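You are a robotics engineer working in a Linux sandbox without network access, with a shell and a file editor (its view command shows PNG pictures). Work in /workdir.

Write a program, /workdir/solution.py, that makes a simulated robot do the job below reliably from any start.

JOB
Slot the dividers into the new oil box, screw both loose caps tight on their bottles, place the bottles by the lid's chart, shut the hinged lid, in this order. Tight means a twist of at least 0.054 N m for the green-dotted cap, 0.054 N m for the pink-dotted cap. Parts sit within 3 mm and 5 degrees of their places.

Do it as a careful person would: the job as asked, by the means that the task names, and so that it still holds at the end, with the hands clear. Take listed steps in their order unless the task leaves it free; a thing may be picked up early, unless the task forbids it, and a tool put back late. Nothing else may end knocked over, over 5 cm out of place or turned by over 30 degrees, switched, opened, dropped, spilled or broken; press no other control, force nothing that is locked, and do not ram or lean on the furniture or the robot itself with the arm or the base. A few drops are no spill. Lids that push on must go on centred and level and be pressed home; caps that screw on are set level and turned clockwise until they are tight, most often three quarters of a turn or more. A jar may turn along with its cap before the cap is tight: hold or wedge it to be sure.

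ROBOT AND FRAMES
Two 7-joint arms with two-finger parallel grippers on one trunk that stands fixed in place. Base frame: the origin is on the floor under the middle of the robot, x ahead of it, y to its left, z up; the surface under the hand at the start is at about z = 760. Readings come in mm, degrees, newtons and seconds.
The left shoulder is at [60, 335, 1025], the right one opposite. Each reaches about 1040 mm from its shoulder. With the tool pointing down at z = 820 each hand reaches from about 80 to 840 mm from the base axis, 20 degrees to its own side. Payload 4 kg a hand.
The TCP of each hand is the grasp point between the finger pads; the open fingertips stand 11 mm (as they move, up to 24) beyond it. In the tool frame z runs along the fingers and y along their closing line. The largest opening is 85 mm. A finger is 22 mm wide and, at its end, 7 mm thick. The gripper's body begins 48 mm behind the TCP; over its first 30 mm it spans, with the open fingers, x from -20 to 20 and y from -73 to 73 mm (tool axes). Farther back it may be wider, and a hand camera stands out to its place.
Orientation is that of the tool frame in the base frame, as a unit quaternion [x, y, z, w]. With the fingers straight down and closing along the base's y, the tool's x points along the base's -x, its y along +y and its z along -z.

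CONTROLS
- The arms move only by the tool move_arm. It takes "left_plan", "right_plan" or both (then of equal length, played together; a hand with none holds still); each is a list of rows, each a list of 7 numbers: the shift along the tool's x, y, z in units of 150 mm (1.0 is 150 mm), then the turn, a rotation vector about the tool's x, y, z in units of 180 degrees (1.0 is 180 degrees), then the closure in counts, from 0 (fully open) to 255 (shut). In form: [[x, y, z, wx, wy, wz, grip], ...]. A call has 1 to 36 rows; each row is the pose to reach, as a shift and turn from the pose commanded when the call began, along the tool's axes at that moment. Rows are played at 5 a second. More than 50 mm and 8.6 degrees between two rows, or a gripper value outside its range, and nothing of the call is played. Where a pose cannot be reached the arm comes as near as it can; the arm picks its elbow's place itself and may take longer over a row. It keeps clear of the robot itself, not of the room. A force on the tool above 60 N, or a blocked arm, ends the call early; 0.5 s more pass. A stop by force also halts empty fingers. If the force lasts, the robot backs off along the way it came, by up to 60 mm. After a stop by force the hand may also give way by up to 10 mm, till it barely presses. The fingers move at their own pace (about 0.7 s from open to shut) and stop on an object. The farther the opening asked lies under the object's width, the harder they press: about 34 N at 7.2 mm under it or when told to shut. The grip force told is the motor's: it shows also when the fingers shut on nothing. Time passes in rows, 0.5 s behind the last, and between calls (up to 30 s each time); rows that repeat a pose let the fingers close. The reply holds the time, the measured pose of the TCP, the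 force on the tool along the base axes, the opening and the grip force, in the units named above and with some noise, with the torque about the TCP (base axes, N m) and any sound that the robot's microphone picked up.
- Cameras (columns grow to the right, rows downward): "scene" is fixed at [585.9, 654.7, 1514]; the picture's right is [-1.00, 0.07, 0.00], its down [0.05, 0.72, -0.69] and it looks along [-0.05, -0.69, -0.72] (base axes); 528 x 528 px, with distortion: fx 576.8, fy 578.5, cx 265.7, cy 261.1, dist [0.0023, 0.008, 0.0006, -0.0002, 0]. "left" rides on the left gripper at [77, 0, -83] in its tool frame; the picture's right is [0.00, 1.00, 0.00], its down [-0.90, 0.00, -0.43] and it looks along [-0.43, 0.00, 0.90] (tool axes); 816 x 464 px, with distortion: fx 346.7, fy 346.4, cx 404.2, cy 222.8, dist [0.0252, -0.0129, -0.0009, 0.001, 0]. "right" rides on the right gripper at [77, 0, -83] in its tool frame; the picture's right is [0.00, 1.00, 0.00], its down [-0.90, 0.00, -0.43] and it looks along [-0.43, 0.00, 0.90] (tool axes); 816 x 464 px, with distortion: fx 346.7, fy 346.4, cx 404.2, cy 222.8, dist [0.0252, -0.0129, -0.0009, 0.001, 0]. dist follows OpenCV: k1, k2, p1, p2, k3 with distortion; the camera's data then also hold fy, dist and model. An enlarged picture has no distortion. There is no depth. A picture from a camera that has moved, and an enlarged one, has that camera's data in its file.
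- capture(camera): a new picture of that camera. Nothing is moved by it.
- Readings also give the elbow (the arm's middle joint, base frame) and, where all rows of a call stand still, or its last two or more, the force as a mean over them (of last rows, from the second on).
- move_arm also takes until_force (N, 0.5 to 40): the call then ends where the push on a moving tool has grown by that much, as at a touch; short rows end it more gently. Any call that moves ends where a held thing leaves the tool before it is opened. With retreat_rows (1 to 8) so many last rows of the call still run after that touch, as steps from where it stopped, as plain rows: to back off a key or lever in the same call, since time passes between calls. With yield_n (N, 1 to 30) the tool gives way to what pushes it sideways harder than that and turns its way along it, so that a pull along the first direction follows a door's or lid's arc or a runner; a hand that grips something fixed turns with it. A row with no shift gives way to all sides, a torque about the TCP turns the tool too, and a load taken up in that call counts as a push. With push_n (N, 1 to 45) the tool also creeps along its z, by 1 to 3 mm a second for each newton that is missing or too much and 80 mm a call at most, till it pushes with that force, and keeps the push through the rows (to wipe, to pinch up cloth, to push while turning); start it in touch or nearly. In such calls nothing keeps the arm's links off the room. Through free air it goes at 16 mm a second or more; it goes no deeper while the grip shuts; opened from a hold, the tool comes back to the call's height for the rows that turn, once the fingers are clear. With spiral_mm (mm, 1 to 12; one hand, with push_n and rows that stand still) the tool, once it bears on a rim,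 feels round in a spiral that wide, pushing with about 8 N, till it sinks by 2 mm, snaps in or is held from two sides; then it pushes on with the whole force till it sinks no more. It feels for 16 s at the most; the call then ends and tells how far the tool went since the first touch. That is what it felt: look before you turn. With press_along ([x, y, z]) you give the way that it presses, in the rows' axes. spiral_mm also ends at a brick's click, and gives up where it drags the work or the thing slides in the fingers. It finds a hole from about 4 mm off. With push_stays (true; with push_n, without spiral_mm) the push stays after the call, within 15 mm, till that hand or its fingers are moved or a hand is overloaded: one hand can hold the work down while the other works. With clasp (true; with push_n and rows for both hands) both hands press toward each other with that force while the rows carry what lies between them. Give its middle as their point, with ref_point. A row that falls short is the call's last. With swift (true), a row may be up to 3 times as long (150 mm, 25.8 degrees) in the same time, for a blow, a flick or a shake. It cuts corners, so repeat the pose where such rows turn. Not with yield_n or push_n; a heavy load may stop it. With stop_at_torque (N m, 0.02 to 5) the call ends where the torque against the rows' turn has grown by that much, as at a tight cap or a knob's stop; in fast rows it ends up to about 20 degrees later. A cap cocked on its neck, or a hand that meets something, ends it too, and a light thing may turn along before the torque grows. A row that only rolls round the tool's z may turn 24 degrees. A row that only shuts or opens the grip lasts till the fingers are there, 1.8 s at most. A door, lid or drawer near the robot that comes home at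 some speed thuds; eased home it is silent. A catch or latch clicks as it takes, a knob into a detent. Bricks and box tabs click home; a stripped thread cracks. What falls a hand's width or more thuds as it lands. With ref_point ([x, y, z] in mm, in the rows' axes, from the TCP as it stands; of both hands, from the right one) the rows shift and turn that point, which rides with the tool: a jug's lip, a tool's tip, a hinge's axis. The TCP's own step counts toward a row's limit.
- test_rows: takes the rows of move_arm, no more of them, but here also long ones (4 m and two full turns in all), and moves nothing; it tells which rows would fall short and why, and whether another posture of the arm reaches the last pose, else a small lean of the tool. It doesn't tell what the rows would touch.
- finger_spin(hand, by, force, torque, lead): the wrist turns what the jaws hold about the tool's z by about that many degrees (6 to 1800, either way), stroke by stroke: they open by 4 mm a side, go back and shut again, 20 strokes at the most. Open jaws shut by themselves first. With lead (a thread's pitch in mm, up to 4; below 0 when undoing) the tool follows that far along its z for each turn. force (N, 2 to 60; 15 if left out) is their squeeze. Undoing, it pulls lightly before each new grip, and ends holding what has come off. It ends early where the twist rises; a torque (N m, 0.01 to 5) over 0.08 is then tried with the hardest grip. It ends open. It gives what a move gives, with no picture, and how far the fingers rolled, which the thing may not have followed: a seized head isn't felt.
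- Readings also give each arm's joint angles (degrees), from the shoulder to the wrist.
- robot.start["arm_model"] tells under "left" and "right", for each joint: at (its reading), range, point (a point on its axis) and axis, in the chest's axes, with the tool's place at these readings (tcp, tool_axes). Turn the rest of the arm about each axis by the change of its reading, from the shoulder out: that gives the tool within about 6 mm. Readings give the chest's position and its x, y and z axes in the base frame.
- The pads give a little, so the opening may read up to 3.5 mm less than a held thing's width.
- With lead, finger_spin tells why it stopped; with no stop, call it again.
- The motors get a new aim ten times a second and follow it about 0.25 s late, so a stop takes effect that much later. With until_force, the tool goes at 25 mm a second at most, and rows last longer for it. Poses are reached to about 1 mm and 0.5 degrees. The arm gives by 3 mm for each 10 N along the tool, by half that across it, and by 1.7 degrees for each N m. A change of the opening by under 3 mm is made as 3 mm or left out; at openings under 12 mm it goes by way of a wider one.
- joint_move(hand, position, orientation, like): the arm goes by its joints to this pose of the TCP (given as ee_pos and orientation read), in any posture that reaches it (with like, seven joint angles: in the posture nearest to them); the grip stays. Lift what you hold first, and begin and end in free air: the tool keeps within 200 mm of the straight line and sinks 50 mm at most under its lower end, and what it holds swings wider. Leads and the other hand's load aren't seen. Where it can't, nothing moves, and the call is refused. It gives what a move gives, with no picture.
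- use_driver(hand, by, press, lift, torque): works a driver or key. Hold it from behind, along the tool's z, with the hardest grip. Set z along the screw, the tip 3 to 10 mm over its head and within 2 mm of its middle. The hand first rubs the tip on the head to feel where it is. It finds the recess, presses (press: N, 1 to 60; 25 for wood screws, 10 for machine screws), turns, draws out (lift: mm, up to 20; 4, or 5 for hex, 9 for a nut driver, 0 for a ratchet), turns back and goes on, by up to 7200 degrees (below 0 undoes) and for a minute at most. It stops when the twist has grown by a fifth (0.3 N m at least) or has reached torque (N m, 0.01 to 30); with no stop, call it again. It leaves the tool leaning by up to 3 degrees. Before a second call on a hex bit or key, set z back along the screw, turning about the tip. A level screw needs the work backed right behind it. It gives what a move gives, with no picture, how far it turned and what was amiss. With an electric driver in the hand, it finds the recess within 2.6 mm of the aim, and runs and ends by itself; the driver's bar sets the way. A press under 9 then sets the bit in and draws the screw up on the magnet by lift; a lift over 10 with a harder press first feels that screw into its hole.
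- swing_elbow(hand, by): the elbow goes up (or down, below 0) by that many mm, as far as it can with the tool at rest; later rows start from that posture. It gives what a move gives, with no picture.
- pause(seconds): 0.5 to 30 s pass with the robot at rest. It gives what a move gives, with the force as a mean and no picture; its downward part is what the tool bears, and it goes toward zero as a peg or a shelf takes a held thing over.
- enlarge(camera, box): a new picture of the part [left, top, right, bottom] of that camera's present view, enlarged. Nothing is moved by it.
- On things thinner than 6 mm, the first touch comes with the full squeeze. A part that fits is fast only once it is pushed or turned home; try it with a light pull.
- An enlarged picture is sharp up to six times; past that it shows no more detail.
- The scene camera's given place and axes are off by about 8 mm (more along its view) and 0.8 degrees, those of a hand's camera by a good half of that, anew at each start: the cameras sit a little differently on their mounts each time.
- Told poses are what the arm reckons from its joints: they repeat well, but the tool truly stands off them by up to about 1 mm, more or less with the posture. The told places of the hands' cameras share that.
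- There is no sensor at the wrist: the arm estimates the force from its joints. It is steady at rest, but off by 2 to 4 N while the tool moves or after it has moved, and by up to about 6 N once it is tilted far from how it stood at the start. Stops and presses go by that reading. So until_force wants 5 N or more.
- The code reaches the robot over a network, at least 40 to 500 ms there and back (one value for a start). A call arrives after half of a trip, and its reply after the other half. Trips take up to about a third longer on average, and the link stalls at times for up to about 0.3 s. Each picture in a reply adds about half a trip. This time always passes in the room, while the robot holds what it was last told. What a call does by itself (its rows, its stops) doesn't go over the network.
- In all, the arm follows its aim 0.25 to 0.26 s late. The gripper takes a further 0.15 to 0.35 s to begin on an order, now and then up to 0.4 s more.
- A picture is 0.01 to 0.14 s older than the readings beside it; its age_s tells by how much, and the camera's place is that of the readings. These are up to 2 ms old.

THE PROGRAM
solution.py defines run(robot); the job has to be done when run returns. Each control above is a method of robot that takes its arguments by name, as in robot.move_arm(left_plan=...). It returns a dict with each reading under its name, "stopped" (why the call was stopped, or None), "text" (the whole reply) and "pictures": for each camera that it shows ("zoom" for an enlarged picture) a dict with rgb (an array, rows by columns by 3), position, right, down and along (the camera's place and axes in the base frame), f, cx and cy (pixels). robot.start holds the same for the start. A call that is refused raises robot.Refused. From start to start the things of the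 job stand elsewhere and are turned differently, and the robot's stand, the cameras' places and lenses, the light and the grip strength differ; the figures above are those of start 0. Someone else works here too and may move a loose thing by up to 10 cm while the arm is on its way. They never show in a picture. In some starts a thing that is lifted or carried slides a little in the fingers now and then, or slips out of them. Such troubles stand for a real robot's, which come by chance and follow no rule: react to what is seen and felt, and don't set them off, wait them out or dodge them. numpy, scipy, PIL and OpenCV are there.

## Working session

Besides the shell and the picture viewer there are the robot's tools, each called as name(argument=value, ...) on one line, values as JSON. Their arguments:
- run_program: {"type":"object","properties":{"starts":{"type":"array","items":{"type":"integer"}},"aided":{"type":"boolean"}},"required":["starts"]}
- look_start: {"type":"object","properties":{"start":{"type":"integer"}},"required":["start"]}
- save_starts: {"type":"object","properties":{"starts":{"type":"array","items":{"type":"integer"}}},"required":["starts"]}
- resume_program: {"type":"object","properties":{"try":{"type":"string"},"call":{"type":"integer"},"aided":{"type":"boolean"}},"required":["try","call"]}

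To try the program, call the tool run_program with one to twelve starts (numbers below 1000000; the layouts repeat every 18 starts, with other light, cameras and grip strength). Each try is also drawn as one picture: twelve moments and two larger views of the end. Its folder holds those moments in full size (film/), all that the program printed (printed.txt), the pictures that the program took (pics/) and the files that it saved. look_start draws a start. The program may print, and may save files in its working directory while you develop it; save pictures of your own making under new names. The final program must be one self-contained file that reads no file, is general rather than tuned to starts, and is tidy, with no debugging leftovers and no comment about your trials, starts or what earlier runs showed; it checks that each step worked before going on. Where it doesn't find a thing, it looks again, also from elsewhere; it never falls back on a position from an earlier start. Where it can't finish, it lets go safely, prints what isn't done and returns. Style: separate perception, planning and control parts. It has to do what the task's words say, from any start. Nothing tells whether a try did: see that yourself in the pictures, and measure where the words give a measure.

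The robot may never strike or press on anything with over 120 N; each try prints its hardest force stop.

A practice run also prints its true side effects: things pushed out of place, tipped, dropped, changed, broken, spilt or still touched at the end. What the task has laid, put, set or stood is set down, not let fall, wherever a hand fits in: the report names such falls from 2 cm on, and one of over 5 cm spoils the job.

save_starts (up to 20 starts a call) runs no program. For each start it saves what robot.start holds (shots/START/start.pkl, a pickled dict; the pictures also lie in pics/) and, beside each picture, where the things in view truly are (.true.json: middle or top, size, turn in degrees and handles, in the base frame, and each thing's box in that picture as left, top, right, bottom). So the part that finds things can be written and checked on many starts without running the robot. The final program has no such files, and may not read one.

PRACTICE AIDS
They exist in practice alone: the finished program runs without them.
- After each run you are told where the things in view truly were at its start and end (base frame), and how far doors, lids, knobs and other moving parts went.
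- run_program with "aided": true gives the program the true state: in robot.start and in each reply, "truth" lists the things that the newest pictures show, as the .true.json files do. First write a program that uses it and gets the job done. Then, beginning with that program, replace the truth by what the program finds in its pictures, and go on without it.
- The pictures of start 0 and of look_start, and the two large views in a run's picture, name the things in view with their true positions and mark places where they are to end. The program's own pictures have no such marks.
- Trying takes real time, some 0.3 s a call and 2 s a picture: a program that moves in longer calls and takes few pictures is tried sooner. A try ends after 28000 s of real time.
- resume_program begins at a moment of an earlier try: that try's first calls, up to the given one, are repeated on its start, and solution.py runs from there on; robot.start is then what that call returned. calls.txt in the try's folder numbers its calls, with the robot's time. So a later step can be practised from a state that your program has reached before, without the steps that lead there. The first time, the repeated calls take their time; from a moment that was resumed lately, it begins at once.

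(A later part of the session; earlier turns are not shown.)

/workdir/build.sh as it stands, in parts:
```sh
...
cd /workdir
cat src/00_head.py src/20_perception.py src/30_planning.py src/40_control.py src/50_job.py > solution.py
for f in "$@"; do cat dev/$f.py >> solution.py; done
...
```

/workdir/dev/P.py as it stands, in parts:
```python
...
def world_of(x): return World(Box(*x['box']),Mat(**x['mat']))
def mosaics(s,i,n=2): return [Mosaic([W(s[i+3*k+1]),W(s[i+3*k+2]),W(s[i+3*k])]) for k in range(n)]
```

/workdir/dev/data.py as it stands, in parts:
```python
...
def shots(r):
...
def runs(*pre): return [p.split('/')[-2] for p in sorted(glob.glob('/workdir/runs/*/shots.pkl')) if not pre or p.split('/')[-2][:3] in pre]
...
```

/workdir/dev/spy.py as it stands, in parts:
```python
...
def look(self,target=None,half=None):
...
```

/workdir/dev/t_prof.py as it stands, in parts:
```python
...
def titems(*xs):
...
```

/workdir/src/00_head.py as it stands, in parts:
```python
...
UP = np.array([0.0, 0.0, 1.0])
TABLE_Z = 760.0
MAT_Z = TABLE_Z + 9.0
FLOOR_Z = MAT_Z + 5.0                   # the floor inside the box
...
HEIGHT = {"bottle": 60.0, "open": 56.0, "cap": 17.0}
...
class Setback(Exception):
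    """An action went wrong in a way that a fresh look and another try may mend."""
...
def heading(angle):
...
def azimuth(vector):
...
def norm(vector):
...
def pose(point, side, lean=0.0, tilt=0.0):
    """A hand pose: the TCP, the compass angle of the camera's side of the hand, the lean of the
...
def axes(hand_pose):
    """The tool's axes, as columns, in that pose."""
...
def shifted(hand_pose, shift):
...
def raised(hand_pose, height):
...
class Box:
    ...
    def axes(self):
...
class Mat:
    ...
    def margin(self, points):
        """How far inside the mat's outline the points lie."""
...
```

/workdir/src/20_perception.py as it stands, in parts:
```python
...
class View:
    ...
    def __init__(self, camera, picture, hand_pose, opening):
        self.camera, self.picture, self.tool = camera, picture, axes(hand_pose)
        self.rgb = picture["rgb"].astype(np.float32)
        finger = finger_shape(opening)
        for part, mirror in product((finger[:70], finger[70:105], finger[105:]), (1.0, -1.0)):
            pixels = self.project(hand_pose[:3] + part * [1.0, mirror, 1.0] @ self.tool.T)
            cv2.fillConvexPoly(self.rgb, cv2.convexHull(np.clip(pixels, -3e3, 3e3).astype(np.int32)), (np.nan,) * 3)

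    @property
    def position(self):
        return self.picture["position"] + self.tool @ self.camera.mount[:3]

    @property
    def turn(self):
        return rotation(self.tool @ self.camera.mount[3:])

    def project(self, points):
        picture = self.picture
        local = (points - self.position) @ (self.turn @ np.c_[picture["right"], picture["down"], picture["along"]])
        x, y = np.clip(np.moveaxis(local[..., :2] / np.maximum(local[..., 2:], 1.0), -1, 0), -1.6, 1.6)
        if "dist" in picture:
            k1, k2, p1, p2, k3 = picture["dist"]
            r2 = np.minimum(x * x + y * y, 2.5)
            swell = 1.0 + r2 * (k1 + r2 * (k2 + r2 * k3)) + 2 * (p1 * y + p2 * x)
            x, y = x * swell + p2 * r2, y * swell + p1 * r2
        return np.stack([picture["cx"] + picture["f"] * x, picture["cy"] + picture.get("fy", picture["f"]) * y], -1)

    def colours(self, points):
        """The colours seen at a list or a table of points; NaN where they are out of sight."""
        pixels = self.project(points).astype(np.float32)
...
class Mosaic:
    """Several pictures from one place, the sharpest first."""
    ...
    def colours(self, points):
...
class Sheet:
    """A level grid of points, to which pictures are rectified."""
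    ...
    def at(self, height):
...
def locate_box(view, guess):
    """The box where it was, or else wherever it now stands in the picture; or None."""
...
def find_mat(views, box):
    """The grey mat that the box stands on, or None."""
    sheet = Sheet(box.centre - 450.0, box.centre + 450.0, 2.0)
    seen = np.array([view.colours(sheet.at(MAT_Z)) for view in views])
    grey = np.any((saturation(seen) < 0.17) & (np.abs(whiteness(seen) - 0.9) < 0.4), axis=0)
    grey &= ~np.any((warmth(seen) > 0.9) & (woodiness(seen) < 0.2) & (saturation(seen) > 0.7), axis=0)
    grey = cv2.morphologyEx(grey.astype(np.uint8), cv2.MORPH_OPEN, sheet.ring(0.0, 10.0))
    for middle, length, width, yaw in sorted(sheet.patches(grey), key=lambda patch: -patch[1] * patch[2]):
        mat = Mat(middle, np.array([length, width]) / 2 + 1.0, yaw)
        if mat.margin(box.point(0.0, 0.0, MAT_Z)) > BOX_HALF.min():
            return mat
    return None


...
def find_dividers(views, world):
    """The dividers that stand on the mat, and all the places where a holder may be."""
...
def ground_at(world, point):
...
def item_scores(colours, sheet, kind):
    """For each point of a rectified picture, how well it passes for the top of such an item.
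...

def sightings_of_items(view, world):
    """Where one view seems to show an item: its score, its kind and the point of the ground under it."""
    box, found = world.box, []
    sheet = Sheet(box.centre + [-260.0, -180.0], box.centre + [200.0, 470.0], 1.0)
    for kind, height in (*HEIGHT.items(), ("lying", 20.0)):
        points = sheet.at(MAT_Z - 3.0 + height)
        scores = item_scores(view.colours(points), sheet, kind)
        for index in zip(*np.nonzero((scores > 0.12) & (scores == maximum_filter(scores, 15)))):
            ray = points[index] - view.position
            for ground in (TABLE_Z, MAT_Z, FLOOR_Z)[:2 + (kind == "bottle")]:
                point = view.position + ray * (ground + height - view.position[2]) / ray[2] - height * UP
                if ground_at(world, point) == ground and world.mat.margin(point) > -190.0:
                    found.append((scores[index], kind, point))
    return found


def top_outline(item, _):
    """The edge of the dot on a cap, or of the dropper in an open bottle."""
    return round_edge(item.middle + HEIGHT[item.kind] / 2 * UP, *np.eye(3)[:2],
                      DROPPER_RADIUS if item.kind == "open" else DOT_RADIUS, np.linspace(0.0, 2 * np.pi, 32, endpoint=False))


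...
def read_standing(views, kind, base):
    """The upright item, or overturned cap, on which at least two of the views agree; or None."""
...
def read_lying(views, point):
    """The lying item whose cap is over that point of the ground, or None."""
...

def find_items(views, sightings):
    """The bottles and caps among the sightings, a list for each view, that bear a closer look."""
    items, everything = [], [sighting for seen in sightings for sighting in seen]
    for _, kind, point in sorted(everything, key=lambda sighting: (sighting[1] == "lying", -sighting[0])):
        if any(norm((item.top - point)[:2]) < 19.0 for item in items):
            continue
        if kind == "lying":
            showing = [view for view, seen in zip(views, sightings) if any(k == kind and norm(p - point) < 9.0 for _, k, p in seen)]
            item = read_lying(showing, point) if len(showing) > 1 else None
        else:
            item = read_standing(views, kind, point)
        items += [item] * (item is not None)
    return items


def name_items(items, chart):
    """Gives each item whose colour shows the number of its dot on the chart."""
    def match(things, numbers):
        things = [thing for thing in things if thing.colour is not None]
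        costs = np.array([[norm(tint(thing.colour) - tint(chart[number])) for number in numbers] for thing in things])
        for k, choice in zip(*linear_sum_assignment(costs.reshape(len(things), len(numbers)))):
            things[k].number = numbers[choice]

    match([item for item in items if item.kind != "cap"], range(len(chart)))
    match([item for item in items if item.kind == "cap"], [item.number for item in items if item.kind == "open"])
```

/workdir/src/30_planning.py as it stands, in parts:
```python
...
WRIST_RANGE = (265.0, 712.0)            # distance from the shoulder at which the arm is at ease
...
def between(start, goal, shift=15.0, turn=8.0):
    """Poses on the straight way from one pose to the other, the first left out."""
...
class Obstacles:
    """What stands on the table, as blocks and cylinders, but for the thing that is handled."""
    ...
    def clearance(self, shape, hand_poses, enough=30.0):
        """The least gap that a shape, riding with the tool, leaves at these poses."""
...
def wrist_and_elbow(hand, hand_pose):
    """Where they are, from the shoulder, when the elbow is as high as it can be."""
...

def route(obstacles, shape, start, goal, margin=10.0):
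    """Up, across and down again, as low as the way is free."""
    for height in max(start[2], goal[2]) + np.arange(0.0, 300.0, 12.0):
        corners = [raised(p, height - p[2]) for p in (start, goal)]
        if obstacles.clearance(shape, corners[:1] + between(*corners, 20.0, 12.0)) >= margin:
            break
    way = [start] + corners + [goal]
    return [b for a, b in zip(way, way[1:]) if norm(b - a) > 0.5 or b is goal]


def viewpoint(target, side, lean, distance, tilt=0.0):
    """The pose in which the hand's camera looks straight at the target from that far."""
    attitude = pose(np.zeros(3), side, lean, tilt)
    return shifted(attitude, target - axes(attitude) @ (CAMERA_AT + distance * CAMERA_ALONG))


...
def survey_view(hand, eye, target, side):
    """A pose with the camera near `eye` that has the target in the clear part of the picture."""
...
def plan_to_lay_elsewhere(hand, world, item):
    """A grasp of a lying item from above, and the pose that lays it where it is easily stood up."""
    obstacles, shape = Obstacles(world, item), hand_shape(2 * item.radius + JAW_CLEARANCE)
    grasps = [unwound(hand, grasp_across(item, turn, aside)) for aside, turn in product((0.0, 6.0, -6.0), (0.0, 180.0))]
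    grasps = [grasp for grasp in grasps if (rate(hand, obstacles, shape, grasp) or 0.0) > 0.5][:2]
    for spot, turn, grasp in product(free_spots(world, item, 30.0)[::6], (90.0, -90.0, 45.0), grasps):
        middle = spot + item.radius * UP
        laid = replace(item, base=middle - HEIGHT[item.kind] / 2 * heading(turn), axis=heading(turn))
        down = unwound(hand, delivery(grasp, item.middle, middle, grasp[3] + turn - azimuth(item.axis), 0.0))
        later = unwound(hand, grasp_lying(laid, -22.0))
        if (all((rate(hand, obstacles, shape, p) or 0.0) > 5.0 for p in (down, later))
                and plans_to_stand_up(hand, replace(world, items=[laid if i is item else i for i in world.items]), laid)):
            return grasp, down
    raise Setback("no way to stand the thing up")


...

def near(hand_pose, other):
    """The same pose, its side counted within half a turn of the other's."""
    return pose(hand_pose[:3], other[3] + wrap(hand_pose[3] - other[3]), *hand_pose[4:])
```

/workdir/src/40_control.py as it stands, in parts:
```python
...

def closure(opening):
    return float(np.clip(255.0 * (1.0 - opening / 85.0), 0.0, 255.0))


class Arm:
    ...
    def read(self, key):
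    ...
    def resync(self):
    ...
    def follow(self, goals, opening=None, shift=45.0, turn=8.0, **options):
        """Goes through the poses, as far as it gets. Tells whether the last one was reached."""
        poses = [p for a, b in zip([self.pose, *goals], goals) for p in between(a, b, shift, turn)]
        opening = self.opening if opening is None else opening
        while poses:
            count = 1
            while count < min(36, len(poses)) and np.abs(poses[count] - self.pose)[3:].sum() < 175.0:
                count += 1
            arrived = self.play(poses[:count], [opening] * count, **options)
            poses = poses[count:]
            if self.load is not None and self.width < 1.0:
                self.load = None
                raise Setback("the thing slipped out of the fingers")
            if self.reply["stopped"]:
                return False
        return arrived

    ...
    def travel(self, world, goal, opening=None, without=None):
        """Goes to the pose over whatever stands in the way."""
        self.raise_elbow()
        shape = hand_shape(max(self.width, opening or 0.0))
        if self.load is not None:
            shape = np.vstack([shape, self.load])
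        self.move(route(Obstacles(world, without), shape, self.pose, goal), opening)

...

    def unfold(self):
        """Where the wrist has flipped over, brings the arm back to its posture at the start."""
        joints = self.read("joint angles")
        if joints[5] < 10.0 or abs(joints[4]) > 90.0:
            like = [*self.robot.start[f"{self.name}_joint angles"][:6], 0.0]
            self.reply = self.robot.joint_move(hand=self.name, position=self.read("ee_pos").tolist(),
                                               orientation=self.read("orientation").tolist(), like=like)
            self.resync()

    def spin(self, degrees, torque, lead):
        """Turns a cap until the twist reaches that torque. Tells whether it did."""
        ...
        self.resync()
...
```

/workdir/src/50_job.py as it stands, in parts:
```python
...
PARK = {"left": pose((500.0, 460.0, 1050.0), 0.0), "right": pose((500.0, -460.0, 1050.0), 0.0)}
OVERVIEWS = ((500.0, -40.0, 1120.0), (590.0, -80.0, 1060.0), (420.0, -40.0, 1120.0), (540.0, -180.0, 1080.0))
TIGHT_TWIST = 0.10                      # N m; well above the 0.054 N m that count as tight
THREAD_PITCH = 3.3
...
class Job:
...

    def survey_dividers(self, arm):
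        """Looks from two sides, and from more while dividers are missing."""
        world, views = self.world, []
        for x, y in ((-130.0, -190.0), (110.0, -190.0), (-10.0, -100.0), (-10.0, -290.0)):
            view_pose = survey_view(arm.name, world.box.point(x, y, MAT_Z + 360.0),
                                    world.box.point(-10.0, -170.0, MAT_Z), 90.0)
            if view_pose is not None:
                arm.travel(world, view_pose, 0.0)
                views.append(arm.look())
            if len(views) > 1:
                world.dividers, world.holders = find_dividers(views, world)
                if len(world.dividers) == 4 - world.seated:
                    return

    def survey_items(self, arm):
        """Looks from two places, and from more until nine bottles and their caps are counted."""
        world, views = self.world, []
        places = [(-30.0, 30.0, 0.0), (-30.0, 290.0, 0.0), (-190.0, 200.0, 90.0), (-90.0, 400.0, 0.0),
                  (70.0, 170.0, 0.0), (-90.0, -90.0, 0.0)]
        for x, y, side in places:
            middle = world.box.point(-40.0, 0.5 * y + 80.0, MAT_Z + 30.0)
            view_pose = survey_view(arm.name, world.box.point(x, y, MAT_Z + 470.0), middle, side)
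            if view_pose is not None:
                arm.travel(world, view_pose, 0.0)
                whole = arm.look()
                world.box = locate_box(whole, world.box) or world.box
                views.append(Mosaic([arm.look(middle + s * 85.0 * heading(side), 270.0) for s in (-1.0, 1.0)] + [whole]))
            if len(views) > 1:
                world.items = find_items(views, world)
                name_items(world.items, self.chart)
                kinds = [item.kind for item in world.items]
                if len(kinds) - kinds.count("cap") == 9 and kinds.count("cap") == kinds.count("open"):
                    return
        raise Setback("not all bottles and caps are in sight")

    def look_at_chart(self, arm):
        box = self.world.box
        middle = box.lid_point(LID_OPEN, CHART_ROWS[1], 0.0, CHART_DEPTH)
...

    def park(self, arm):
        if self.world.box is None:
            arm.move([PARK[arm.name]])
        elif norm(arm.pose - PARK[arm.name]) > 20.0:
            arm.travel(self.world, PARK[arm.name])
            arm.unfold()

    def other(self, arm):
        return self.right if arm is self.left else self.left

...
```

View /workdir/start0/pics/000_scene.png

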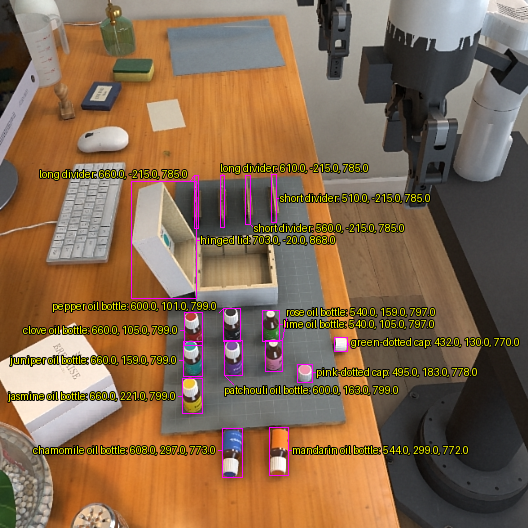

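```bash
cd /workdir && sed -n 245,275p src/20_perception.py; cat dev/spy.py; cat dev/t_items.py; cat dev/P.py dev/data.py; cat dev/exp_look.py; cat lg.sh; ls runs
```

```text
    best = (0.55, None)
    for yaw in np.arange(-60.0, 61.0, 4.0):
        local = sheet.offsets(110.0) @ rotation(yaw * UP)[:2, :2]
        beyond = np.abs(local) - BOX_HALF
        out = beyond.max(axis=-1)
        sides = [(beyond[..., 0] == out) & (local[..., 0] < 0)] + [
            (beyond[..., 1] == out) & (s * local[..., 1] > 0) for s in (1, -1)]
        score = np.nan_to_num(np.min([mean_over(wood, side & (-WALL < out) & (out < 0))
                                      - mean_over(wood, side & (0 < out) & (out < WALL)) for side in sides], axis=0))
        if score.max() > best[0]:
            best = (score.max(), Box(sheet.xy.reshape(-1, 2)[score.argmax()], yaw))
    return best[1]


def grey_of_mat(view, box):
    """The mat's colour in front of the box and to its right, as the camera gives it."""
    points = np.vstack([lattice((-120, -60, MAT_Z), (-85, 60, MAT_Z), 5.0), lattice((-60, -130, MAT_Z), (60, -95, MAT_Z), 5.0)])
    return np.nanmedian(view.colours(box.place(points)), axis=0) * view.camera.grey


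def rim_edges(inner):
    """The outer or the inner edges of the rim in the box's frame, the hinge and the grooves left out."""
    half, edges = BOX_HALF - WALL * inner, []
    for axis, end in ((0, -1), (1, 1), (1, -1), (0, 1))[:3 + inner]:
        normal, along = np.eye(3)[axis] * end, np.eye(3)[1 - axis]
        middle, span = normal * half[axis] + RIM_Z * UP, along * (half[1 - axis] - 3.0)
        edge = straight_edge(middle - span, middle + span, normal * (-1 if inner else 1), 3.5)
        edges.append(edge.only(np.abs(np.abs(edge.points @ along) - CELL_PITCH[1 - axis] / 2) > 6.0 * inner))
    return sum(edges[1:], edges[0])




import pickle, sys, time, traceback
class Spy:
    def __init__(s,robot):
        s.r=robot; s.start=robot.start; s.Refused=robot.Refused; s.truth=robot.start.get('truth'); s.prev=None; s.shots=[]; s.t=0; s.n=0
    def __getattr__(s,name):
        f=getattr(s.r,name)
        def call(**kw):
            s.n+=1; r=f(**kw)
            if r.get('truth'): s.truth=r['truth']
            h='left' if 'left_plan' in kw or kw.get('hand')=='left' else 'right'
            extra=[l for l in r['text'].split('\n') if not l.startswith(('left','right','time_s','chest'))]
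            opts={k:v for k,v in kw.items() if 'plan' not in k}
            if name=='test_rows': print('  test',h,r['text'][:200])
            elif h+'_ee_pos' in r:
                s.t=r['time_s']
                e=Rotation.from_quat(r[h+'_orientation']).as_euler('ZYX',degrees=True)
                print(' ',h[0],s.n,name[:4],len(kw.get(h+'_plan',[])),opts or '',r[h+'_ee_pos'],'%.0f %.0f %.0f'%(e[0],-e[1],wrap(e[2]-180)),'F',r[h+'_force'],'w',r[h+'_gripper_width'],round(r[h+'_finger_force']),'J',np.round(r[h+'_joint angles']).astype(int).tolist(),'t',r['time_s'],extra or '')
            if s.truth and h+'_ee_pos' in r and name!='test_rows':
                wd=r[h+'_gripper_width']; Rm=Rotation.from_quat(r[h+'_orientation']).as_matrix(); pp=np.array(r[h+'_ee_pos'])
                if 1<wd<27 and r[h+'_finger_force']>10:
                    c=[t for t in s.truth if 'yaw' in t and (('divider' in t['name'])==(wd<5))]
                    t=min(c,key=lambda t:norm(np.array(t['centre'])-pp-Rm[:,2]*(27 if wd<5 else 30))) if c else None
                    if t: print('      H'+'ELD',h[0],t['name'],((np.array(t['centre'])-pp)@Rm).round(1).tolist(),'tilt',t['tilt'])
            if s.truth:
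                now={}
                for t in s.truth:
                    k=t['name']
                    while k in now: k+='+'
                    now[k]=(t['centre'],t.get('yaw',t.get('now')),t.get('tilt'))
                if s.prev:
                        p=s.prev.get(k)
                        if p is None or norm(np.array(v[0])-p[0])>1.5 or abs(wrap(v[1]-p[1]))>3 or abs((v[2] or 0)-(p[2] or 0))>1.5:
                            print('      TRUE',k,*v); s.prev[k]=v
                else: s.prev=now
            return r
        return call
def _fmt(x):
    if isinstance(x,Item): return '%s#%s%s%s'%(x.kind,x.number,x.base.round(1).tolist(),'' if x.upright else ' ax%.0f'%azimuth(x.axis) if x.lying else ' INV')
    if isinstance(x,Divider): return 'div%.0f%s@%.1f'%(x.length,x.top.round(1).tolist(),x.yaw)
    if isinstance(x,Box): return 'box%s@%.2f'%(x.centre.round(1).tolist(),x.yaw)
    if isinstance(x,Mat): return 'mat%s%s@%.1f'%(x.centre.round(1).tolist(),x.half.round(1).tolist(),x.yaw)
    if isinstance(x,Arm): return x.name
    if isinstance(x,(list,tuple)): return '['+' '.join(map(_fmt,x))+']'
    if isinstance(x,(float,np.ndarray)): return str(np.round(np.asarray(x,float),2).tolist())
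    return '' if isinstance(x,(View,Mosaic,World)) else str(x)
_look=Arm.look
def look(self,target=None,half=None):
    v=_look(self,target,half); p=dict(v.picture); p['rgb']=cv2.imencode('.png',p['rgb'])[1]
    fs=[f.name for f in traceback.extract_stack() if f.name not in('<listcomp>','look','w')]
    spy=self.robot; spy.shots.append(dict(tag=fs[-1],hand=self.name,pic=p,truth=spy.truth,pose=self.measured(),width=self.width,target=target,t=spy.t,mount=self.camera.mount.copy(),grey=self.camera.grey.copy(),box=JOB[0].world.box and (JOB[0].world.box.centre,JOB[0].world.box.yaw),mat=JOB[0].world.mat and vars(JOB[0].world.mat)))
    print('  shot',len(spy.shots)-1,fs[-1]); return v
Arm.look=look
def _trace_method(cls,name,before=True,after=None):
    f=getattr(cls,name)
    def w(self,*a,**k):
        if before: print('==',name,*map(_fmt,a))
        r=f(self,*a,**k)
        if after: print('=>',name,after(self,a,r))
        return r
    setattr(cls,name,w)
for _n in ('insert','screw_on','tighten','stand_up','lay_elsewhere','set_aside','put_in_cell','swing_lid','let_go','turn_over'):
    if hasattr(Job,_n): _trace_method(Job,_n)
_trace_method(Job,'calibrate',False,lambda s,a,r:_fmt([a[0],len(r),a[0].camera.mount,a[0].camera.grey,s.world.box]))
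_trace_method(Job,'look_closely',False,lambda s,a,r:_fmt(a[1]))
_trace_method(Arm,'feel_height',False,lambda s,a,r:_fmt(r))
def _trace_fn(name,show=lambda a,r:_fmt(r)):
    f=globals()[name]
    def w(*a,**k):
        t=time.process_time(); r=f(*a,**k); print('=>',name,show(a,r),'%.1fs'%(time.process_time()-t)); return r
    globals()[name]=w
for _n in ('locate_box','find_mat','read_chart','find_dividers','fit_divider','end_offset'): _trace_fn(_n)
_trace_fn('find_items',lambda a,r:len(r))
_trace_fn('name_items',lambda a,r:_fmt(sorted(a[0],key=lambda i:(i.kind,i.number or 0))))
JOB=[]
_init=Job.__init__
def _new(self,robot): _init(self,robot); JOB.append(self)
Job.__init__=_new
_run=run
def run(robot):
    spy=Spy(robot); t=time.process_time()
    try: (globals().get('experiment') or _run)(spy)
    except Exception: traceback.print_exc(file=sys.stdout)
    pickle.dump(spy.shots,open('shots.pkl','wb'))
    print(' '*3100); print('END t',spy.t,'cpu %.0f'%(time.process_time()-t))
from t_prof import *
NAMES=['juniper','mandarin','pepper','rose','chamomile','jasmine','clove','lime','patchouli']
def judge(items,T):
    out=[]; err=[]; used=set()
    for k,c,ly,n,yaw in T:
        m=[i for i in items if i.kind==k and i.lying==ly and norm((i.middle-c)[:2])<7]
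        if not m: out.append('MISS %s %s%s'%(k,n,' lying'*ly)); continue
        i=m[0]; used.add(id(i)); err.append(i.middle-c)
        if i.number is not None and NAMES[i.number]!={'green-dotted':'lime','pink-dotted':'rose'}.get(n,n): out.append('WRONG %s as %s'%(n,NAMES[i.number]))
        if ly and abs(wrap(2*(azimuth(i.axis)-yaw-90)))/2>4: out.append('yaw %s %.0f/%.0f'%(n,azimuth(i.axis),yaw+90))
    out+=['FALSE %s %s %s'%(i.kind,i.base.round(),i.axis.round(1)) for i in items if id(i) not in used]
    err=np.array(err); return out,np.abs(err-np.median(err,0)).max().round(1)
if __name__=='__main__':
  for r in runs(*sys.argv[1:]):
    s=shots(r); idx=[k for k,x in enumerate(s) if x['tag']=='survey_items' and x['target'] is None]
    if not idx: continue
    c=[x for x in s if x['tag']=='look_at_chart'][-1]; chart=read_chart(W(c),Box(*c['box']))
    groups=[]
    for k in idx:
        if groups and groups[-1][-1]==k-3: groups[-1].append(k)
        else: groups.append([k])
    for g in groups:
        w=world_of(s[g[1]+1] if len(g)>1 else s[g[0]]); t=time.time(); ms=[mosaics(s,k,1)[0] for k in g]; sg=[sightings_of_items(m,w) for m in ms]; t1=time.time()-t
        for n in sorted({2,len(g)}):
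            if n>len(g): continue
            t=time.time(); items=find_items(ms[:n],sg[:n]); name_items(items,chart); res=judge(items,titems(*s[g[0]:g[0]+3*n]))
            if res[0] or len(groups)<3: print(r,g[0],n,[len(q) for q in sg[:n]],*res,'%.1f %.1f'%(t1/len(g),time.time()-t))
import sys; sys.path.insert(0,'/workdir/dev')
from data import *
import time,warnings
for f in ('00_head','20_perception','30_planning'): exec(compile(open(f'/workdir/src/{f}.py').read(),f,'exec'))
np.set_printoptions(precision=2,suppress=True,linewidth=200)
def V(cam,x): return View(cam[x['hand']],x['pic'],x['pose'],x['width'])
def tbox(x):
    t=[t for t in x['truth'] if t['name']=='hinged lid']
    return Box(np.array(t[0]['pivot'][:2])-[66.5,0],0.) if t else None
def W(x):
    c=Camera(); c.mount,c.grey=x['mount'].copy(),x['grey'].copy(); return View(c,x['pic'],x['pose'],x['width'])
def world_of(x): return World(Box(*x['box']),Mat(**x['mat']))
def mosaics(s,i,n=2): return [Mosaic([W(s[i+3*k+1]),W(s[i+3*k+2]),W(s[i+3*k])]) for k in range(n)]
import pickle,cv2,numpy as np,glob,os
def shots(r):
    s=pickle.load(open(f'/workdir/runs/{r}/shots.pkl','rb'))
    for x in s:
        x['pic']=dict(x['pic']); x['pic']['rgb']=cv2.imdecode(x['pic']['rgb'],1)
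    return s
def runs(*pre): return [p.split('/')[-2] for p in sorted(glob.glob('/workdir/runs/*/shots.pkl')) if not pre or p.split('/')[-2][:3] in pre]
def sheet(ims,cols,w,out='/workdir/tmp/a.png'):
    h=int(w*ims[0].shape[0]/ims[0].shape[1]); ims=[cv2.resize(np.ascontiguousarray(i).astype(np.uint8),(w,h),interpolation=cv2.INTER_AREA) for i in ims]
    while len(ims)%cols: ims.append(np.zeros_like(ims[0]))
    cv2.imwrite(out,np.vstack([np.hstack(ims[k:k+cols]) for k in range(0,len(ims),cols)])[:,:,::-1])

def experiment(robot):
    j=Job(robot); j.get_ready(); j.look_at_box(j.right); j.survey_dividers(j.right)
    w=j.world
    for d in w.dividers[:2]:
        up=plan_divider('right',w,d,w.box.slots()[0 if d.length==LONG else 2]); j.right.travel(w,raised(up,HOVER),24.); fit_divider([j.right.look()],[d],6.)
    j.park(j.right)
    with suppress(Setback): j.survey_items(j.left)
    for it in sorted(w.items,key=lambda i:(i.upright,i.kind=='bottle'))[:7]:
        try:
            if it.upright: g=plan_transfer('left',w,it,it.base)[0] if it.kind!='cap' else plan_cap_grasp('left',w,it)
            else:
                p=plans_to_stand_up('left',w,it); g=p[0][0] if p else plan_to_lay_elsewhere('left',w,it)[0]
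            j.left.travel(w,raised(g,HOVER),33.); j.look_closely(j.left,it)
        except Setback as e: print('Setback',_fmt(it),e)
#!/bin/bash
# lg.sh run from-pattern nlines
awk -v p="$2" -v n="${4:-1}" '$0~p{c++} c>=n' runs/$1/printed.txt | head -${3:-30} | sed -e 's/; the commanded pose.*//' -e 's/stopped in //' -e 's/the force on the tool changed by as much as was asked/TOUCH/' -e "s/{'until_force': \([0-9]*\).0}/u\1/" | cut -c1-${W:-200}
002_start0
003_start0
004_start0
005_start0
006_start0
007_start0
008_start0
009_start0
010_start0
011_start0
012_start0
012_start5
012_start9
013_start0
014_start0
014_start22
014_start39
014_start53
014_start68
014_start9
015_start0
015_start100
015_start113
015_start9
016_start198
016_start199
016_start203
017_start198
017_start199
017_start203
017_start206
017_start207
017_start213
```

```bash
cd /workdir/dev && cat t_prof.py | head -40; cat > t_sc.py <<'E'
from t_items import *
for r in runs('017'):
    s=shots(r); idx=[k for k,x in enumerate(s) if x['tag']=='survey_items' and x['target'] is None]
    if not idx: continue
    g=idx[:6]; w=world_of(s[g[1]+1]); T=titems(*s[g[0]:g[-1]+3])
    print(r)
    for k in g[:4]:
        m=mosaics(s,k,1)[0]; t=time.time(); sg=sightings_of_items(m,w); t=time.time()-t
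        row=[]; used=set()
        for kind,c,ly,n,yaw in T:
            if ly:
                cand=[(sc,j) for j,(sc,kk,p) in enumerate(sg) if kk=='lying' and norm((p-c)[:2])<(30 if kind=='bottle' else 9)]
            else: cand=[(sc,j) for j,(sc,kk,p) in enumerate(sg) if kk==kind and norm((p-c)[:2])<5]
            row.append('%s%s:%.2f'%(kind[0],'L'*ly,max(cand)[0] if cand else 0)); used|={j for _,j in cand}
        fs={kk:sorted([round(float(sc),2) for j,(sc,k2,p) in enumerate(sg) if k2==kk and j not in used],reverse=True) for kk in ('bottle','open','cap','lying')}
        print(' ',*row,'%.1fs'%t); print('     ',{k:(len(v),v[:1],v[10:11],v[25:26]) for k,v in fs.items()})
E
python t_sc.py
```

```text
from P import *
def titems(*xs):
    seen={}
    for x in xs:
        for t in x['truth']: seen[t['name']]=t
    out=[]
    for n,t in seen.items():
        c=np.array(t['centre'],float)
        if 'cap' in n or 'bottle' in n:
            k='cap' if 'cap' in n else 'open' if t['size'][2]<58 else 'bottle'
            out.append([k,c,45<t['tilt']<135,n.split()[0],t['yaw']])
    for b in [i for i in out if i[0]=='open']:
        for c in [i for i in out if i[0]=='cap' and norm(i[1]-b[1])<30 and (b[2] or norm((i[1]-b[1])[:2])<5)]:
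            out=[i for i in out if i is not c]; b[0]='bottle'; b[1]=b[1]+unit(c[1]-b[1])*2
    return out
if __name__=='__main__':
  R=np.arange(6,12.1,.5); A=np.linspace(0,2*np.pi,48,endpoint=False); print(R)
  for r in ['017_start199','017_start206','017_start213']:
    s=shots(r); i=[k for k,x in enumerate(s) if x['tag']=='survey_items'][0]; ms=mosaics(s,i)
    for k,c,ly,n,_ in titems(*s[i:i+6]):
        if ly or n not in('jasmine','pink-dotted','pepper','rose'): continue
        for m in ms[:1]:
            it=Item(k,c-HEIGHT[k]/2*UP,UP); sh,d,con=best_match([m],[it],top_outline,paleness,4,.25); top=it.top+d
            P=np.array([round_edge(top,*np.eye(3)[:2],q,A).points for q in R]); C=m.colours(P)
            print(r[-3:],n[:5],d[:2],'%.2f'%con,'W20',np.percentile(whiteness(C),15,axis=1).round(1),'P20',np.percentile(paleness(C),15,axis=1).round(1)[3:10])
017_start199
  b:0.91 o:0.79 b:0.92 b:0.75 bL:0.81 o:0.70 b:1.12 b:0.74 b:0.99 c:0.81 c:0.28 0.4s
      {'bottle': (2, [0.72], [], []), 'open': (5, [0.42], [], []), 'cap': (13, [1.07], [0.74], []), 'lying': (110, [0.93], [0.61], [0.29])}
  b:0.83 o:0.81 b:0.98 b:0.99 bL:0.76 o:0.80 b:1.04 b:1.02 b:1.02 c:0.78 c:0.29 0.4s
      {'bottle': (2, [0.68], [], []), 'open': (2, [0.41], [], []), 'cap': (7, [1.03], [], []), 'lying': (132, [0.98], [0.39], [0.38])}
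  b:0.67 o:0.84 b:0.61 b:0.58 bL:0.77 o:0.98 b:0.82 b:0.67 b:0.70 c:0.79 c:0.54 0.4s
      {'bottle': (3, [0.71], [], []), 'open': (2, [0.26], [], []), 'cap': (18, [0.81], [0.62], []), 'lying': (101, [1.14], [1.01], [0.96])}
  b:0.85 o:0.83 b:1.07 b:0.98 bL:0.84 o:0.78 b:0.98 b:0.91 b:1.03 c:0.70 c:0.26 0.4s
      {'bottle': (2, [0.69], [], []), 'open': (1, [0.42], [], []), 'cap': (10, [1.05], [], []), 'lying': (120, [0.94], [0.8], [0.27])}
017_start206
  b:1.04 o:1.28 b:1.07 b:1.14 b:1.30 o:0.85 b:1.33 b:1.13 b:1.11 c:0.85 cL:1.39 0.4s
      {'bottle': (1, [0.62], [], []), 'open': (5, [0.43], [], []), 'cap': (8, [1.28], [], []), 'lying': (171, [1.1], [0.39], [0.38])}
  b:0.91 o:0.83 b:1.20 b:1.06 b:1.09 o:0.90 b:1.23 b:1.19 b:1.26 c:0.84 cL:1.51 0.4s
      {'bottle': (1, [0.69], [], []), 'open': (3, [0.38], [], []), 'cap': (8, [1.27], [], []), 'lying': (178, [1.13], [0.6], [0.38])}
017_start213
  b:0.72 o:0.95 b:0.88 b:0.57 b:0.94 o:0.85 b:1.05 b:0.91 b:0.99 cL:1.10 c:0.61 0.3s
      {'bottle': (1, [0.64], [], []), 'open': (4, [0.5], [], []), 'cap': (10, [1.14], [], []), 'lying': (116, [0.96], [0.55], [0.32])}
  b:0.85 o:0.78 b:0.94 b:0.96 b:1.03 o:0.78 b:1.01 b:1.02 b:1.07 cL:1.15 c:0.60 0.3s
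      {'bottle': (2, [0.58], [], []), 'open': (1, [0.16], [], []), 'cap': (9, [1.15], [], []), 'lying': (119, [1.14], [0.74], [0.38])}
  b:0.68 o:0.97 b:0.75 b:0.64 b:0.85 o:0.98 b:0.95 b:0.96 b:0.72 cL:1.09 c:0.63 0.3s
      {'bottle': (2, [0.68], [], []), 'open': (5, [0.4], [], []), 'cap': (14, [1.0], [0.65], []), 'lying': (152, [1.13], [1.07], [0.87])}
  b:0.71 o:0.71 b:0.91 b:0.95 b:1.02 o:0.75 b:0.82 b:0.95 b:1.08 cL:1.10 c:0.54 0.4s
      {'bottle': (1, [0.54], [], []), 'open': (6, [0.58], [], []), 'cap': (9, [1.11], [], []), 'lying': (221, [1.15], [0.85], [0.39])}
```

```bash
cd /workdir && python - <<'E'
import re
p='src/20_perception.py'; s=open(p).read()
old=s[s.index('def sightings_of_items'):s.index('def top_outline')]
new='''def sightings_of_items(view, world):
    """Where one view seems to show an item: its score, its kind and the point of the ground under it."""
    box, found = world.box, []
    sheet = Sheet(box.centre + [-260.0, -180.0], box.centre + [200.0, 470.0], 1.0)
    for kind, height, least in (*((*pair, 0.12) for pair in HEIGHT.items()), ("lying", 20.0, 0.4)):
        points = sheet.at(MAT_Z - 3.0 + height)
        scores = item_scores(view.colours(points), sheet, kind)
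        smooth = cv2.GaussianBlur(np.maximum(scores, 0.0), (0, 0), 1.5) * (scores > least)
        for index in zip(*np.nonzero((smooth > 0.0) & (smooth == maximum_filter(smooth, 15)))):
            ray = points[index] - view.position
            for ground in (TABLE_Z, MAT_Z, FLOOR_Z)[:2 + (kind == "bottle")]:
                point = view.position + ray * (ground + height - view.position[2]) / ray[2] - height * UP
                if ground_at(world, point) == ground and world.mat.margin(point) > -190.0:
                    found.append((scores[index], kind, point))
    return found


'''
s=s.replace(old,new)
old=s[s.index('def find_items'):s.index('def name_items')]
new='''def find_items(views, sightings):
    """The bottles and caps among the sightings, a list for each view, that bear a closer look."""
    items, tried = [], []
    for _, kind, point in sorted(sum(sightings, []), key=lambda sighting: (sighting[1] == "lying", -sighting[0])):
        if (any(norm((item.top - point)[:2]) < 19.0 for item in items)
                or any(k == kind and norm(p - point) < 4.0 for k, p in tried)):
            continue
        tried.append((kind, point))
        if kind == "lying":
            showing = [view for view, seen in zip(views, sightings) if any(k == kind and norm(p - point) < 9.0 for _, k, p in seen)]
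            item = read_lying(showing, point) if len(showing) > 1 else None
        else:
            item = read_standing(views, kind, point)
        items += [item] * (item is not None)
    return items


'''
s=s.replace(old,new); open(p,'w').write(s)
E
cd dev && python t_items.py 017
```

```text
017_start199 19 2 [33, 26] [] 1.7 0.3 0.7
017_start199 19 5 [33, 26, 44, 29, 38] [] 1.9 0.3 1.5
017_start206 20 2 [30, 35] [] 1.6 0.3 0.2
017_start213 20 2 [34, 31] ['yaw green-dotted 177/170'] 1.4 0.3 0.4
017_start213 20 6 [34, 31, 52, 41, 31, 46] ['yaw green-dotted 177/170'] 1.1 0.3 3.0
```

```bash
cd /workdir && python - <<'E'
def sub(p,old,new):
    s=open(p).read(); assert s.count(old)==1,(p,old,s.count(old)); open(p,'w').write(s.replace(old,new))
def cut(p,a,b,new):
    s=open(p).read(); i=s.index(a); j=s.index(b,i) if b else len(s); open(p,'w').write(s[:i]+new+s[j:])
J='src/50_job.py'; C='src/40_control.py'; PL='src/30_planning.py'; PE='src/20_perception.py'
cut(J,'    def survey_dividers','    def look_at_chart','''    def survey_dividers(self, arm):
        """Looks from two sides, and from more while dividers are missing."""
        world, views = self.world, []
        middle = world.box.point(-10.0, -190.0, MAT_Z + 15.0)
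        for x, y in ((-130.0, -190.0), (110.0, -190.0), (-10.0, -100.0), (-10.0, -290.0)):
            view_pose = survey_view(arm.name, world.box.point(x, y, MAT_Z + 360.0), middle, 90.0)
            if view_pose is not None:
                arm.travel(world, view_pose, 0.0)
                views.append(Mosaic([arm.look(middle, 175.0), arm.look()]))
            if len(views) > 1:
                world.dividers, world.holders = find_dividers(views, world)
                if len(world.dividers) == 4 - world.seated:
                    return

    def survey_items(self, arm):
        """Looks from two places, and from more until nine bottles and their caps are counted."""
        world, views, sightings = self.world, [], []
        middle = world.box.point(-40.0, 160.0, MAT_Z + 30.0)
        for x, y, side in SURVEY_PLACES:
            view_pose = survey_view(arm.name, world.box.point(x, y, MAT_Z + 470.0), middle, side)
            if view_pose is None:
                continue
            arm.travel(world, view_pose, 0.0)
            whole = arm.look()
            world.box = locate_box(whole, world.box) or world.box
            views.append(Mosaic([arm.look(middle + s * 60.0 * heading(side), 240.0) for s in (-1.0, 1.0)] + [whole]))
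            sightings.append(sightings_of_items(views[-1], world))
            if len(views) > 1:
                world.items = find_items(views, sightings)
                name_items(world.items, self.chart)
                kinds = [item.kind for item in world.items]
                numbers = [item.number for item in world.items if item.kind != "cap"]
                if len(numbers) == 9 and None not in numbers and kinds.count("cap") == kinds.count("open"):
                    return
        raise Setback("not all bottles and caps are in sight")

''')
sub(J,'TIGHT_TWIST = 0.10 ','''SURVEY_PLACES = ((-30.0, 30.0, 0.0), (-30.0, 290.0, 0.0), (-190.0, 200.0, 90.0),      # x, y from the box; side
                 (-90.0, 400.0, 0.0), (70.0, 170.0, 0.0), (-90.0, -90.0, 0.0))
TIGHT_TWIST = 0.10 ''')
cut(J,'    def park(self','    def other','''    def park(self, arm):
        if self.world.box is None or (arm.twisted and arm.pose[2] > 1020.0):
            arm.swing_to(PARK[arm.name])
        elif norm(arm.pose - PARK[arm.name]) > 20.0:
            arm.travel(self.world, PARK[arm.name])
            if arm.twisted:
                arm.swing_to(PARK[arm.name])

''')
cut(C,'    def unfold','    def spin','''    @property
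    def twisted(self):
        """Whether the shoulder or the wrist has flipped over."""
        joints = self.read("joint angles")
        return bool(abs(joints[0]) > 100.0 or abs(joints[2]) > 100.0 or abs(joints[4]) > 90.0 or joints[5] < 10.0)

    def swing_to(self, goal):
        """Goes to a pose in free air by its joints, ending in an easy posture."""
        self.reply = self.robot.joint_move(hand=self.name, position=goal[:3].tolist(), like=EASY_POSTURE,
                                           orientation=Rotation.from_matrix(axes(goal)).as_quat().tolist())
        self.pose = goal
        self.resync()

''')
sub(C,'def closure(opening)','EASY_POSTURE = [0.0, 20.0, 0.0, 80.0, 0.0, 80.0, 0.0]\n\n\ndef closure(opening)')
sub(C,'''        while poses:
            count = 1
''','''        while poses:
            poses, count = between(self.pose, poses[0], 49.0, 8.4) + poses[1:], 1
''')
sub(C,'route(Obstacles(world, without)','route(self.name, Obstacles(world, without)')
cut(PL,'def route(','def viewpoint','''def drawn_into_reach(hand, hand_pose):
    """The pose, shifted toward or away from the shoulder as far as the arm's length needs it."""
    wrist = wrist_and_elbow(hand, hand_pose)[0]
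    limits = np.sqrt(np.maximum(np.add(WRIST_RANGE, (-10.0, 10.0)) ** 2 - wrist[2] ** 2, 0.0))
    return shifted(hand_pose, (np.clip(norm(wrist[:2]), *limits) - norm(wrist[:2])) * heading(azimuth(wrist)))


def route(hand, obstacles, shape, start, goal, margin=10.0):
    """Up, across and down again, as low as the way is free."""
    for height in max(start[2], goal[2]) + np.arange(0.0, 300.0, 12.0):
        corners = [raised(p, height - p[2]) for p in (start, goal)]
        across = [drawn_into_reach(hand, p) for p in corners[:1] + between(*corners, 20.0, 12.0)]
        if obstacles.clearance(shape, across) >= margin:
            break
    way = [start] + corners + [goal]
    way = [p for a, b in zip(way, way[1:]) if norm(b - a) > 0.5 for p in between(a, b, 44.0, 7.9)]
    return [drawn_into_reach(hand, p) for p in way[:-1]] + [goal]


''')
cut(PL,'\n\ndef near(',None,'')
sub(PL,'product((0.0, 6.0, -6.0), (0.0, 180.0))','product((0.0, 4.0, -4.0, 8.0, -8.0), (0.0, 180.0))')
sub(PE,'np.array([length, width]) / 2 + 1.0','np.array([length, width]) / 2 - 0.5')
E
tail -5 src/30_planning.py; grep -h "find_mat\|calibrate" runs/017*/printed.txt | cut -c1-200; cat dev/mock.py | head -60
```

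```text
        point = lip + (middle - lip @ across) * across + (depth - lip @ along) * along
        path.append((shifted(attitude, point), opening))
        if angle == LID_OPEN:
            path = [(shifted(path[0][0], gap * across), opening) for gap in (12.0, 8.0, 4.0, 0.0)]
    return path + [(shifted(path[-1][0], -gap * across), opening) for gap in (2.0, 4.0, 6.0)]
  shot 2 calibrate
  shot 3 calibrate
  shot 4 calibrate
  shot 5 calibrate
  shot 6 calibrate
  shot 7 calibrate
=> calibrate [right 6 [1.88, -3.75, -1.59, -0.61, 0.34, -0.14] [131.85, 134.44, 129.13] box[590.0, -20.5]@-0.13]
=> find_mat mat[576.0, -18.5][279.0, 129.0]@90.0 1.2s
  shot 8 calibrate
  shot 9 calibrate
  shot 10 calibrate
  shot 11 calibrate
  shot 12 calibrate
  shot 13 calibrate
=> calibrate [left 6 [-3.26, 1.36, 3.82, 0.12, 0.05, -0.65] [125.15, 133.0, 136.78] box[588.0, -21.1]@-0.09]
  shot 1 calibrate
  shot 2 calibrate
  shot 3 calibrate
  shot 4 calibrate
  shot 5 calibrate
  shot 6 calibrate
=> calibrate [right 6 [-4.87, -1.9, 4.07, 0.44, 0.33, 0.24] [97.3, 109.23, 116.67] box[490.4, -69.5]@0.08]
=> find_mat mat[477.4, -69.5][277.0, 130.0]@90.0 1.2s
  shot 7 calibrate
  shot 8 calibrate
  shot 9 calibrate
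  shot 10 calibrate
  shot 11 calibrate
  shot 12 calibrate
=> calibrate [left 6 [-2.43, 1.32, 5.51, -0.26, -0.43, -0.03] [100.61, 105.89, 110.39] box[488.9, -70.1]@-0.11]
  shot 1 calibrate
  shot 2 calibrate
  shot 3 calibrate
  shot 4 calibrate
  shot 5 calibrate
  shot 6 calibrate
=> calibrate [right 6 [-6.19, -0.66, 8.05, -0.74, 0.38, 0.27] [116.47, 120.18, 115.41] box[639.6, 29.6]@-0.06]
=> find_mat mat[624.6, 29.6][279.0, 130.0]@90.0 1.2s
  shot 7 calibrate
  shot 8 calibrate
  shot 9 calibrate
  shot 10 calibrate
  shot 11 calibrate
  shot 12 calibrate
=> calibrate [left 6 [6.35, 1.96, -3.18, -0.11, 0.0, -0.27] [129.05, 134.93, 132.73] box[638.1, 30.2]@0.14]
  shot 1 calibrate
  shot 2 calibrate
  shot 3 calibrate
  shot 4 calibrate
  shot 5 calibrate
  shot 6 calibrate
=> calibrate [right 6 [-2.28, -0.17, 2.42, 0.04, 0.23, 0.36] [73.85, 83.52, 80.41] box[588.9, 29.7]@-0.21]
=> find_mat mat[573.9, 30.7][278.0, 130.0]@90.0 1.1s
  shot 7 calibrate
  shot 8 calibrate
  shot 9 calibrate
  shot 10 calibrate
  shot 11 calibrate
  shot 12 calibrate
=> calibrate [left 6 [-8.22, -2.32, 6.81, -0.13, 0.27, -0.44] [90.93, 100.08, 97.35] box[591.1, 30.2]@0.19]
  shot 1 calibrate
  shot 2 calibrate
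  shot 3 calibrate
  shot 4 calibrate
  shot 5 calibrate
  shot 6 calibrate
=> calibrate [right 6 [2.32, -2.23, 6.67, -0.34, -0.34, -0.14] [117.15, 118.72, 114.28] box[490.6, 128.7]@-0.07]
=> find_mat mat[476.6, 128.7][279.0, 129.0]@90.0 1.2s
    self.calibrate(left)
  File "solution.py", line 1367, in calibrate
  shot 1 calibrate
  shot 2 calibrate
  shot 3 calibrate
  shot 4 calibrate
  shot 5 calibrate
  shot 6 calibrate
=> calibrate [right 6 [2.5, 5.38, -6.92, -0.38, 0.31, 0.12] [91.67, 98.48, 101.35] box[538.6, -20.3]@-0.15]
=> find_mat mat[522.6, -21.3][278.0, 131.0]@90.0 1.2s
  shot 7 calibrate
  shot 8 calibrate
  shot 9 calibrate
  shot 10 calibrate
  shot 11 calibrate
  shot 12 calibrate
=> calibrate [left 6 [6.24, -1.28, 8.02, -0.11, 0.48, 0.15] [104.86, 117.07, 123.38] box[540.8, -20.8]@-0.13]
import sys,json,pickle,numpy as np,importlib,io,contextlib,time
sys.path.insert(0,'.')
import solution as S
from scipy.spatial.transform import Rotation as Rot
class Mock:
    class Refused(Exception): pass
    def __init__(s,k):
        st=pickle.load(open(f'shots/{k}/start.pkl','rb')); s.t=0
        s.p={h:np.array(st[h+'_ee_pos'],float) for h in('left','right')}; s.R={h:Rot.from_quat(st[h+'_orientation']).as_matrix() for h in s.p}
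        s.w={h:85. for h in s.p}; s.held={h:None for h in s.p}
        seen={}
        for c in('scene','left','right'):
            for t in json.load(open(f'shots/{k}/pics/000_{c}.true.json'))['things']: seen[(t['name'],tuple(t['centre']))]=t
        s.T=list(seen.values())
        for t in s.T:
            t['c']=np.array(t['centre'],float); t['a']=S.UP.copy()
            if 'yaw' in t: t['x']=S.heading(t['yaw'])
            if 45<t.get('tilt',0)<135:
                a=S.heading(t['yaw']+90); t['a']=a*np.sign(a@([-1,0,0] if 'cap' in t['name'] else [0,1,0]))
        s.start=s.reply()
    def reply(s,stopped=None):
        r=dict(stopped=stopped,text='',time_s=round(s.t,1),truth=[])
        for h in s.p:
            r.update({h+'_ee_pos':s.p[h].round(1).tolist(),h+'_orientation':Rot.from_matrix(s.R[h]).as_quat().round(3).tolist(),h+'_gripper_width':round(s.w[h],1),h+'_force':[0,0,0],h+'_finger_force':0,h+'_elbow':[0,0,2000],h+'_joint angles':[0,0,0,0,0,90,0]})
        for t in s.T:
            u={k:v for k,v in t.items() if k not in 'cax'}; u['centre']=t['c'].round().tolist()
            if 'yaw' in t: u['yaw']=round(S.azimuth(t['x'])); u['tilt']=round(np.degrees(np.arccos(np.clip(t['a'][2],-1,1))))
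            r['truth'].append(u)
        return r
    def move_arm(s,left_plan=None,right_plan=None,**kw):
        h='left' if left_plan else 'right'; rows=np.array(left_plan or right_plan); assert len(rows)<=36
        p0,R0=s.p[h],s.R[h]; pp,Rp=p0,R0
        for r in rows:
            p=p0+R0@r[:3]*150; R=R0@S.rotation(r[3:6]*180); d=S.rotation_vector(Rp.T@R)
            assert S.norm(p-pp)<=50,S.norm(p-pp); assert S.norm(d)<=8.6 or (S.norm(d[:2])<1e-6 and S.norm(p-pp)<1e-6 and S.norm(d)<24),d
            s.t+=max(.2,S.norm(p-pp)/25 if 'until_force' in kw else 0); pp,Rp=p,R
        s.t+=.8
        for t in s.held[h] or []:
            t['c']=p+R@R0.T@(t['c']-p0); t['a']=R@R0.T@t['a']; t['x']=R@R0.T@t['x']
        s.p[h],s.R[h]=p,R; w=85*(1-rows[-1,6]/255)
        if s.held[h] is not None and w>s.w[h]+1:
            for t in s.held[h]:
                if p[2]<875 and h=='left' or 'divider' in t['name']: t['c']=t['c']+[0,0,2.5 if 'divider' not in t['name'] else 1.5]
            s.held[h]=None
        if s.held[h] is None:
            s.w[h]=w
            if w<1:
                g=p+R[:,2]*18
                c=[(S.norm(t['c']+t['a']*({'div':10,'cap':0}.get('div' if 'divider' in t['name'] else t['name'][-3:],22 if h=='left' else -10))-g),k) for k,t in enumerate(s.T) if 'yaw' in t]
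                d,k=min(c)
                if d<14:
                    t=s.T[k]; s.held[h]=[t]; s.w[h]=2.8 if 'divider' in t['name'] else 20.5 if h=='left' else 24.8
                    s.held[h]+=[u for u in s.T if u is not t and 'yaw' in u and S.norm(u['c']-t['c'])<30 and S.norm((u['c']-t['c'])[:2])<4]
                    if h=='right' and 'divider' not in t['name']: s.held[h]=[]; s.w[h]=24.8
        return s.reply()
    def test_rows(s,**kw): return dict(text='ok')
    def finger_spin(s,hand,**kw): s.held[hand]=None; s.w[hand]=29; s.t+=15; return s.reply('the twist at the wrist rose to the torque asked for')
    def capture(s,camera): return dict(text='',pictures={camera:dict(rgb=np.zeros((4,4,3),np.uint8))})
    def enlarge(s,camera,box): return s.capture('zoom')
if __name__=='__main__':
```

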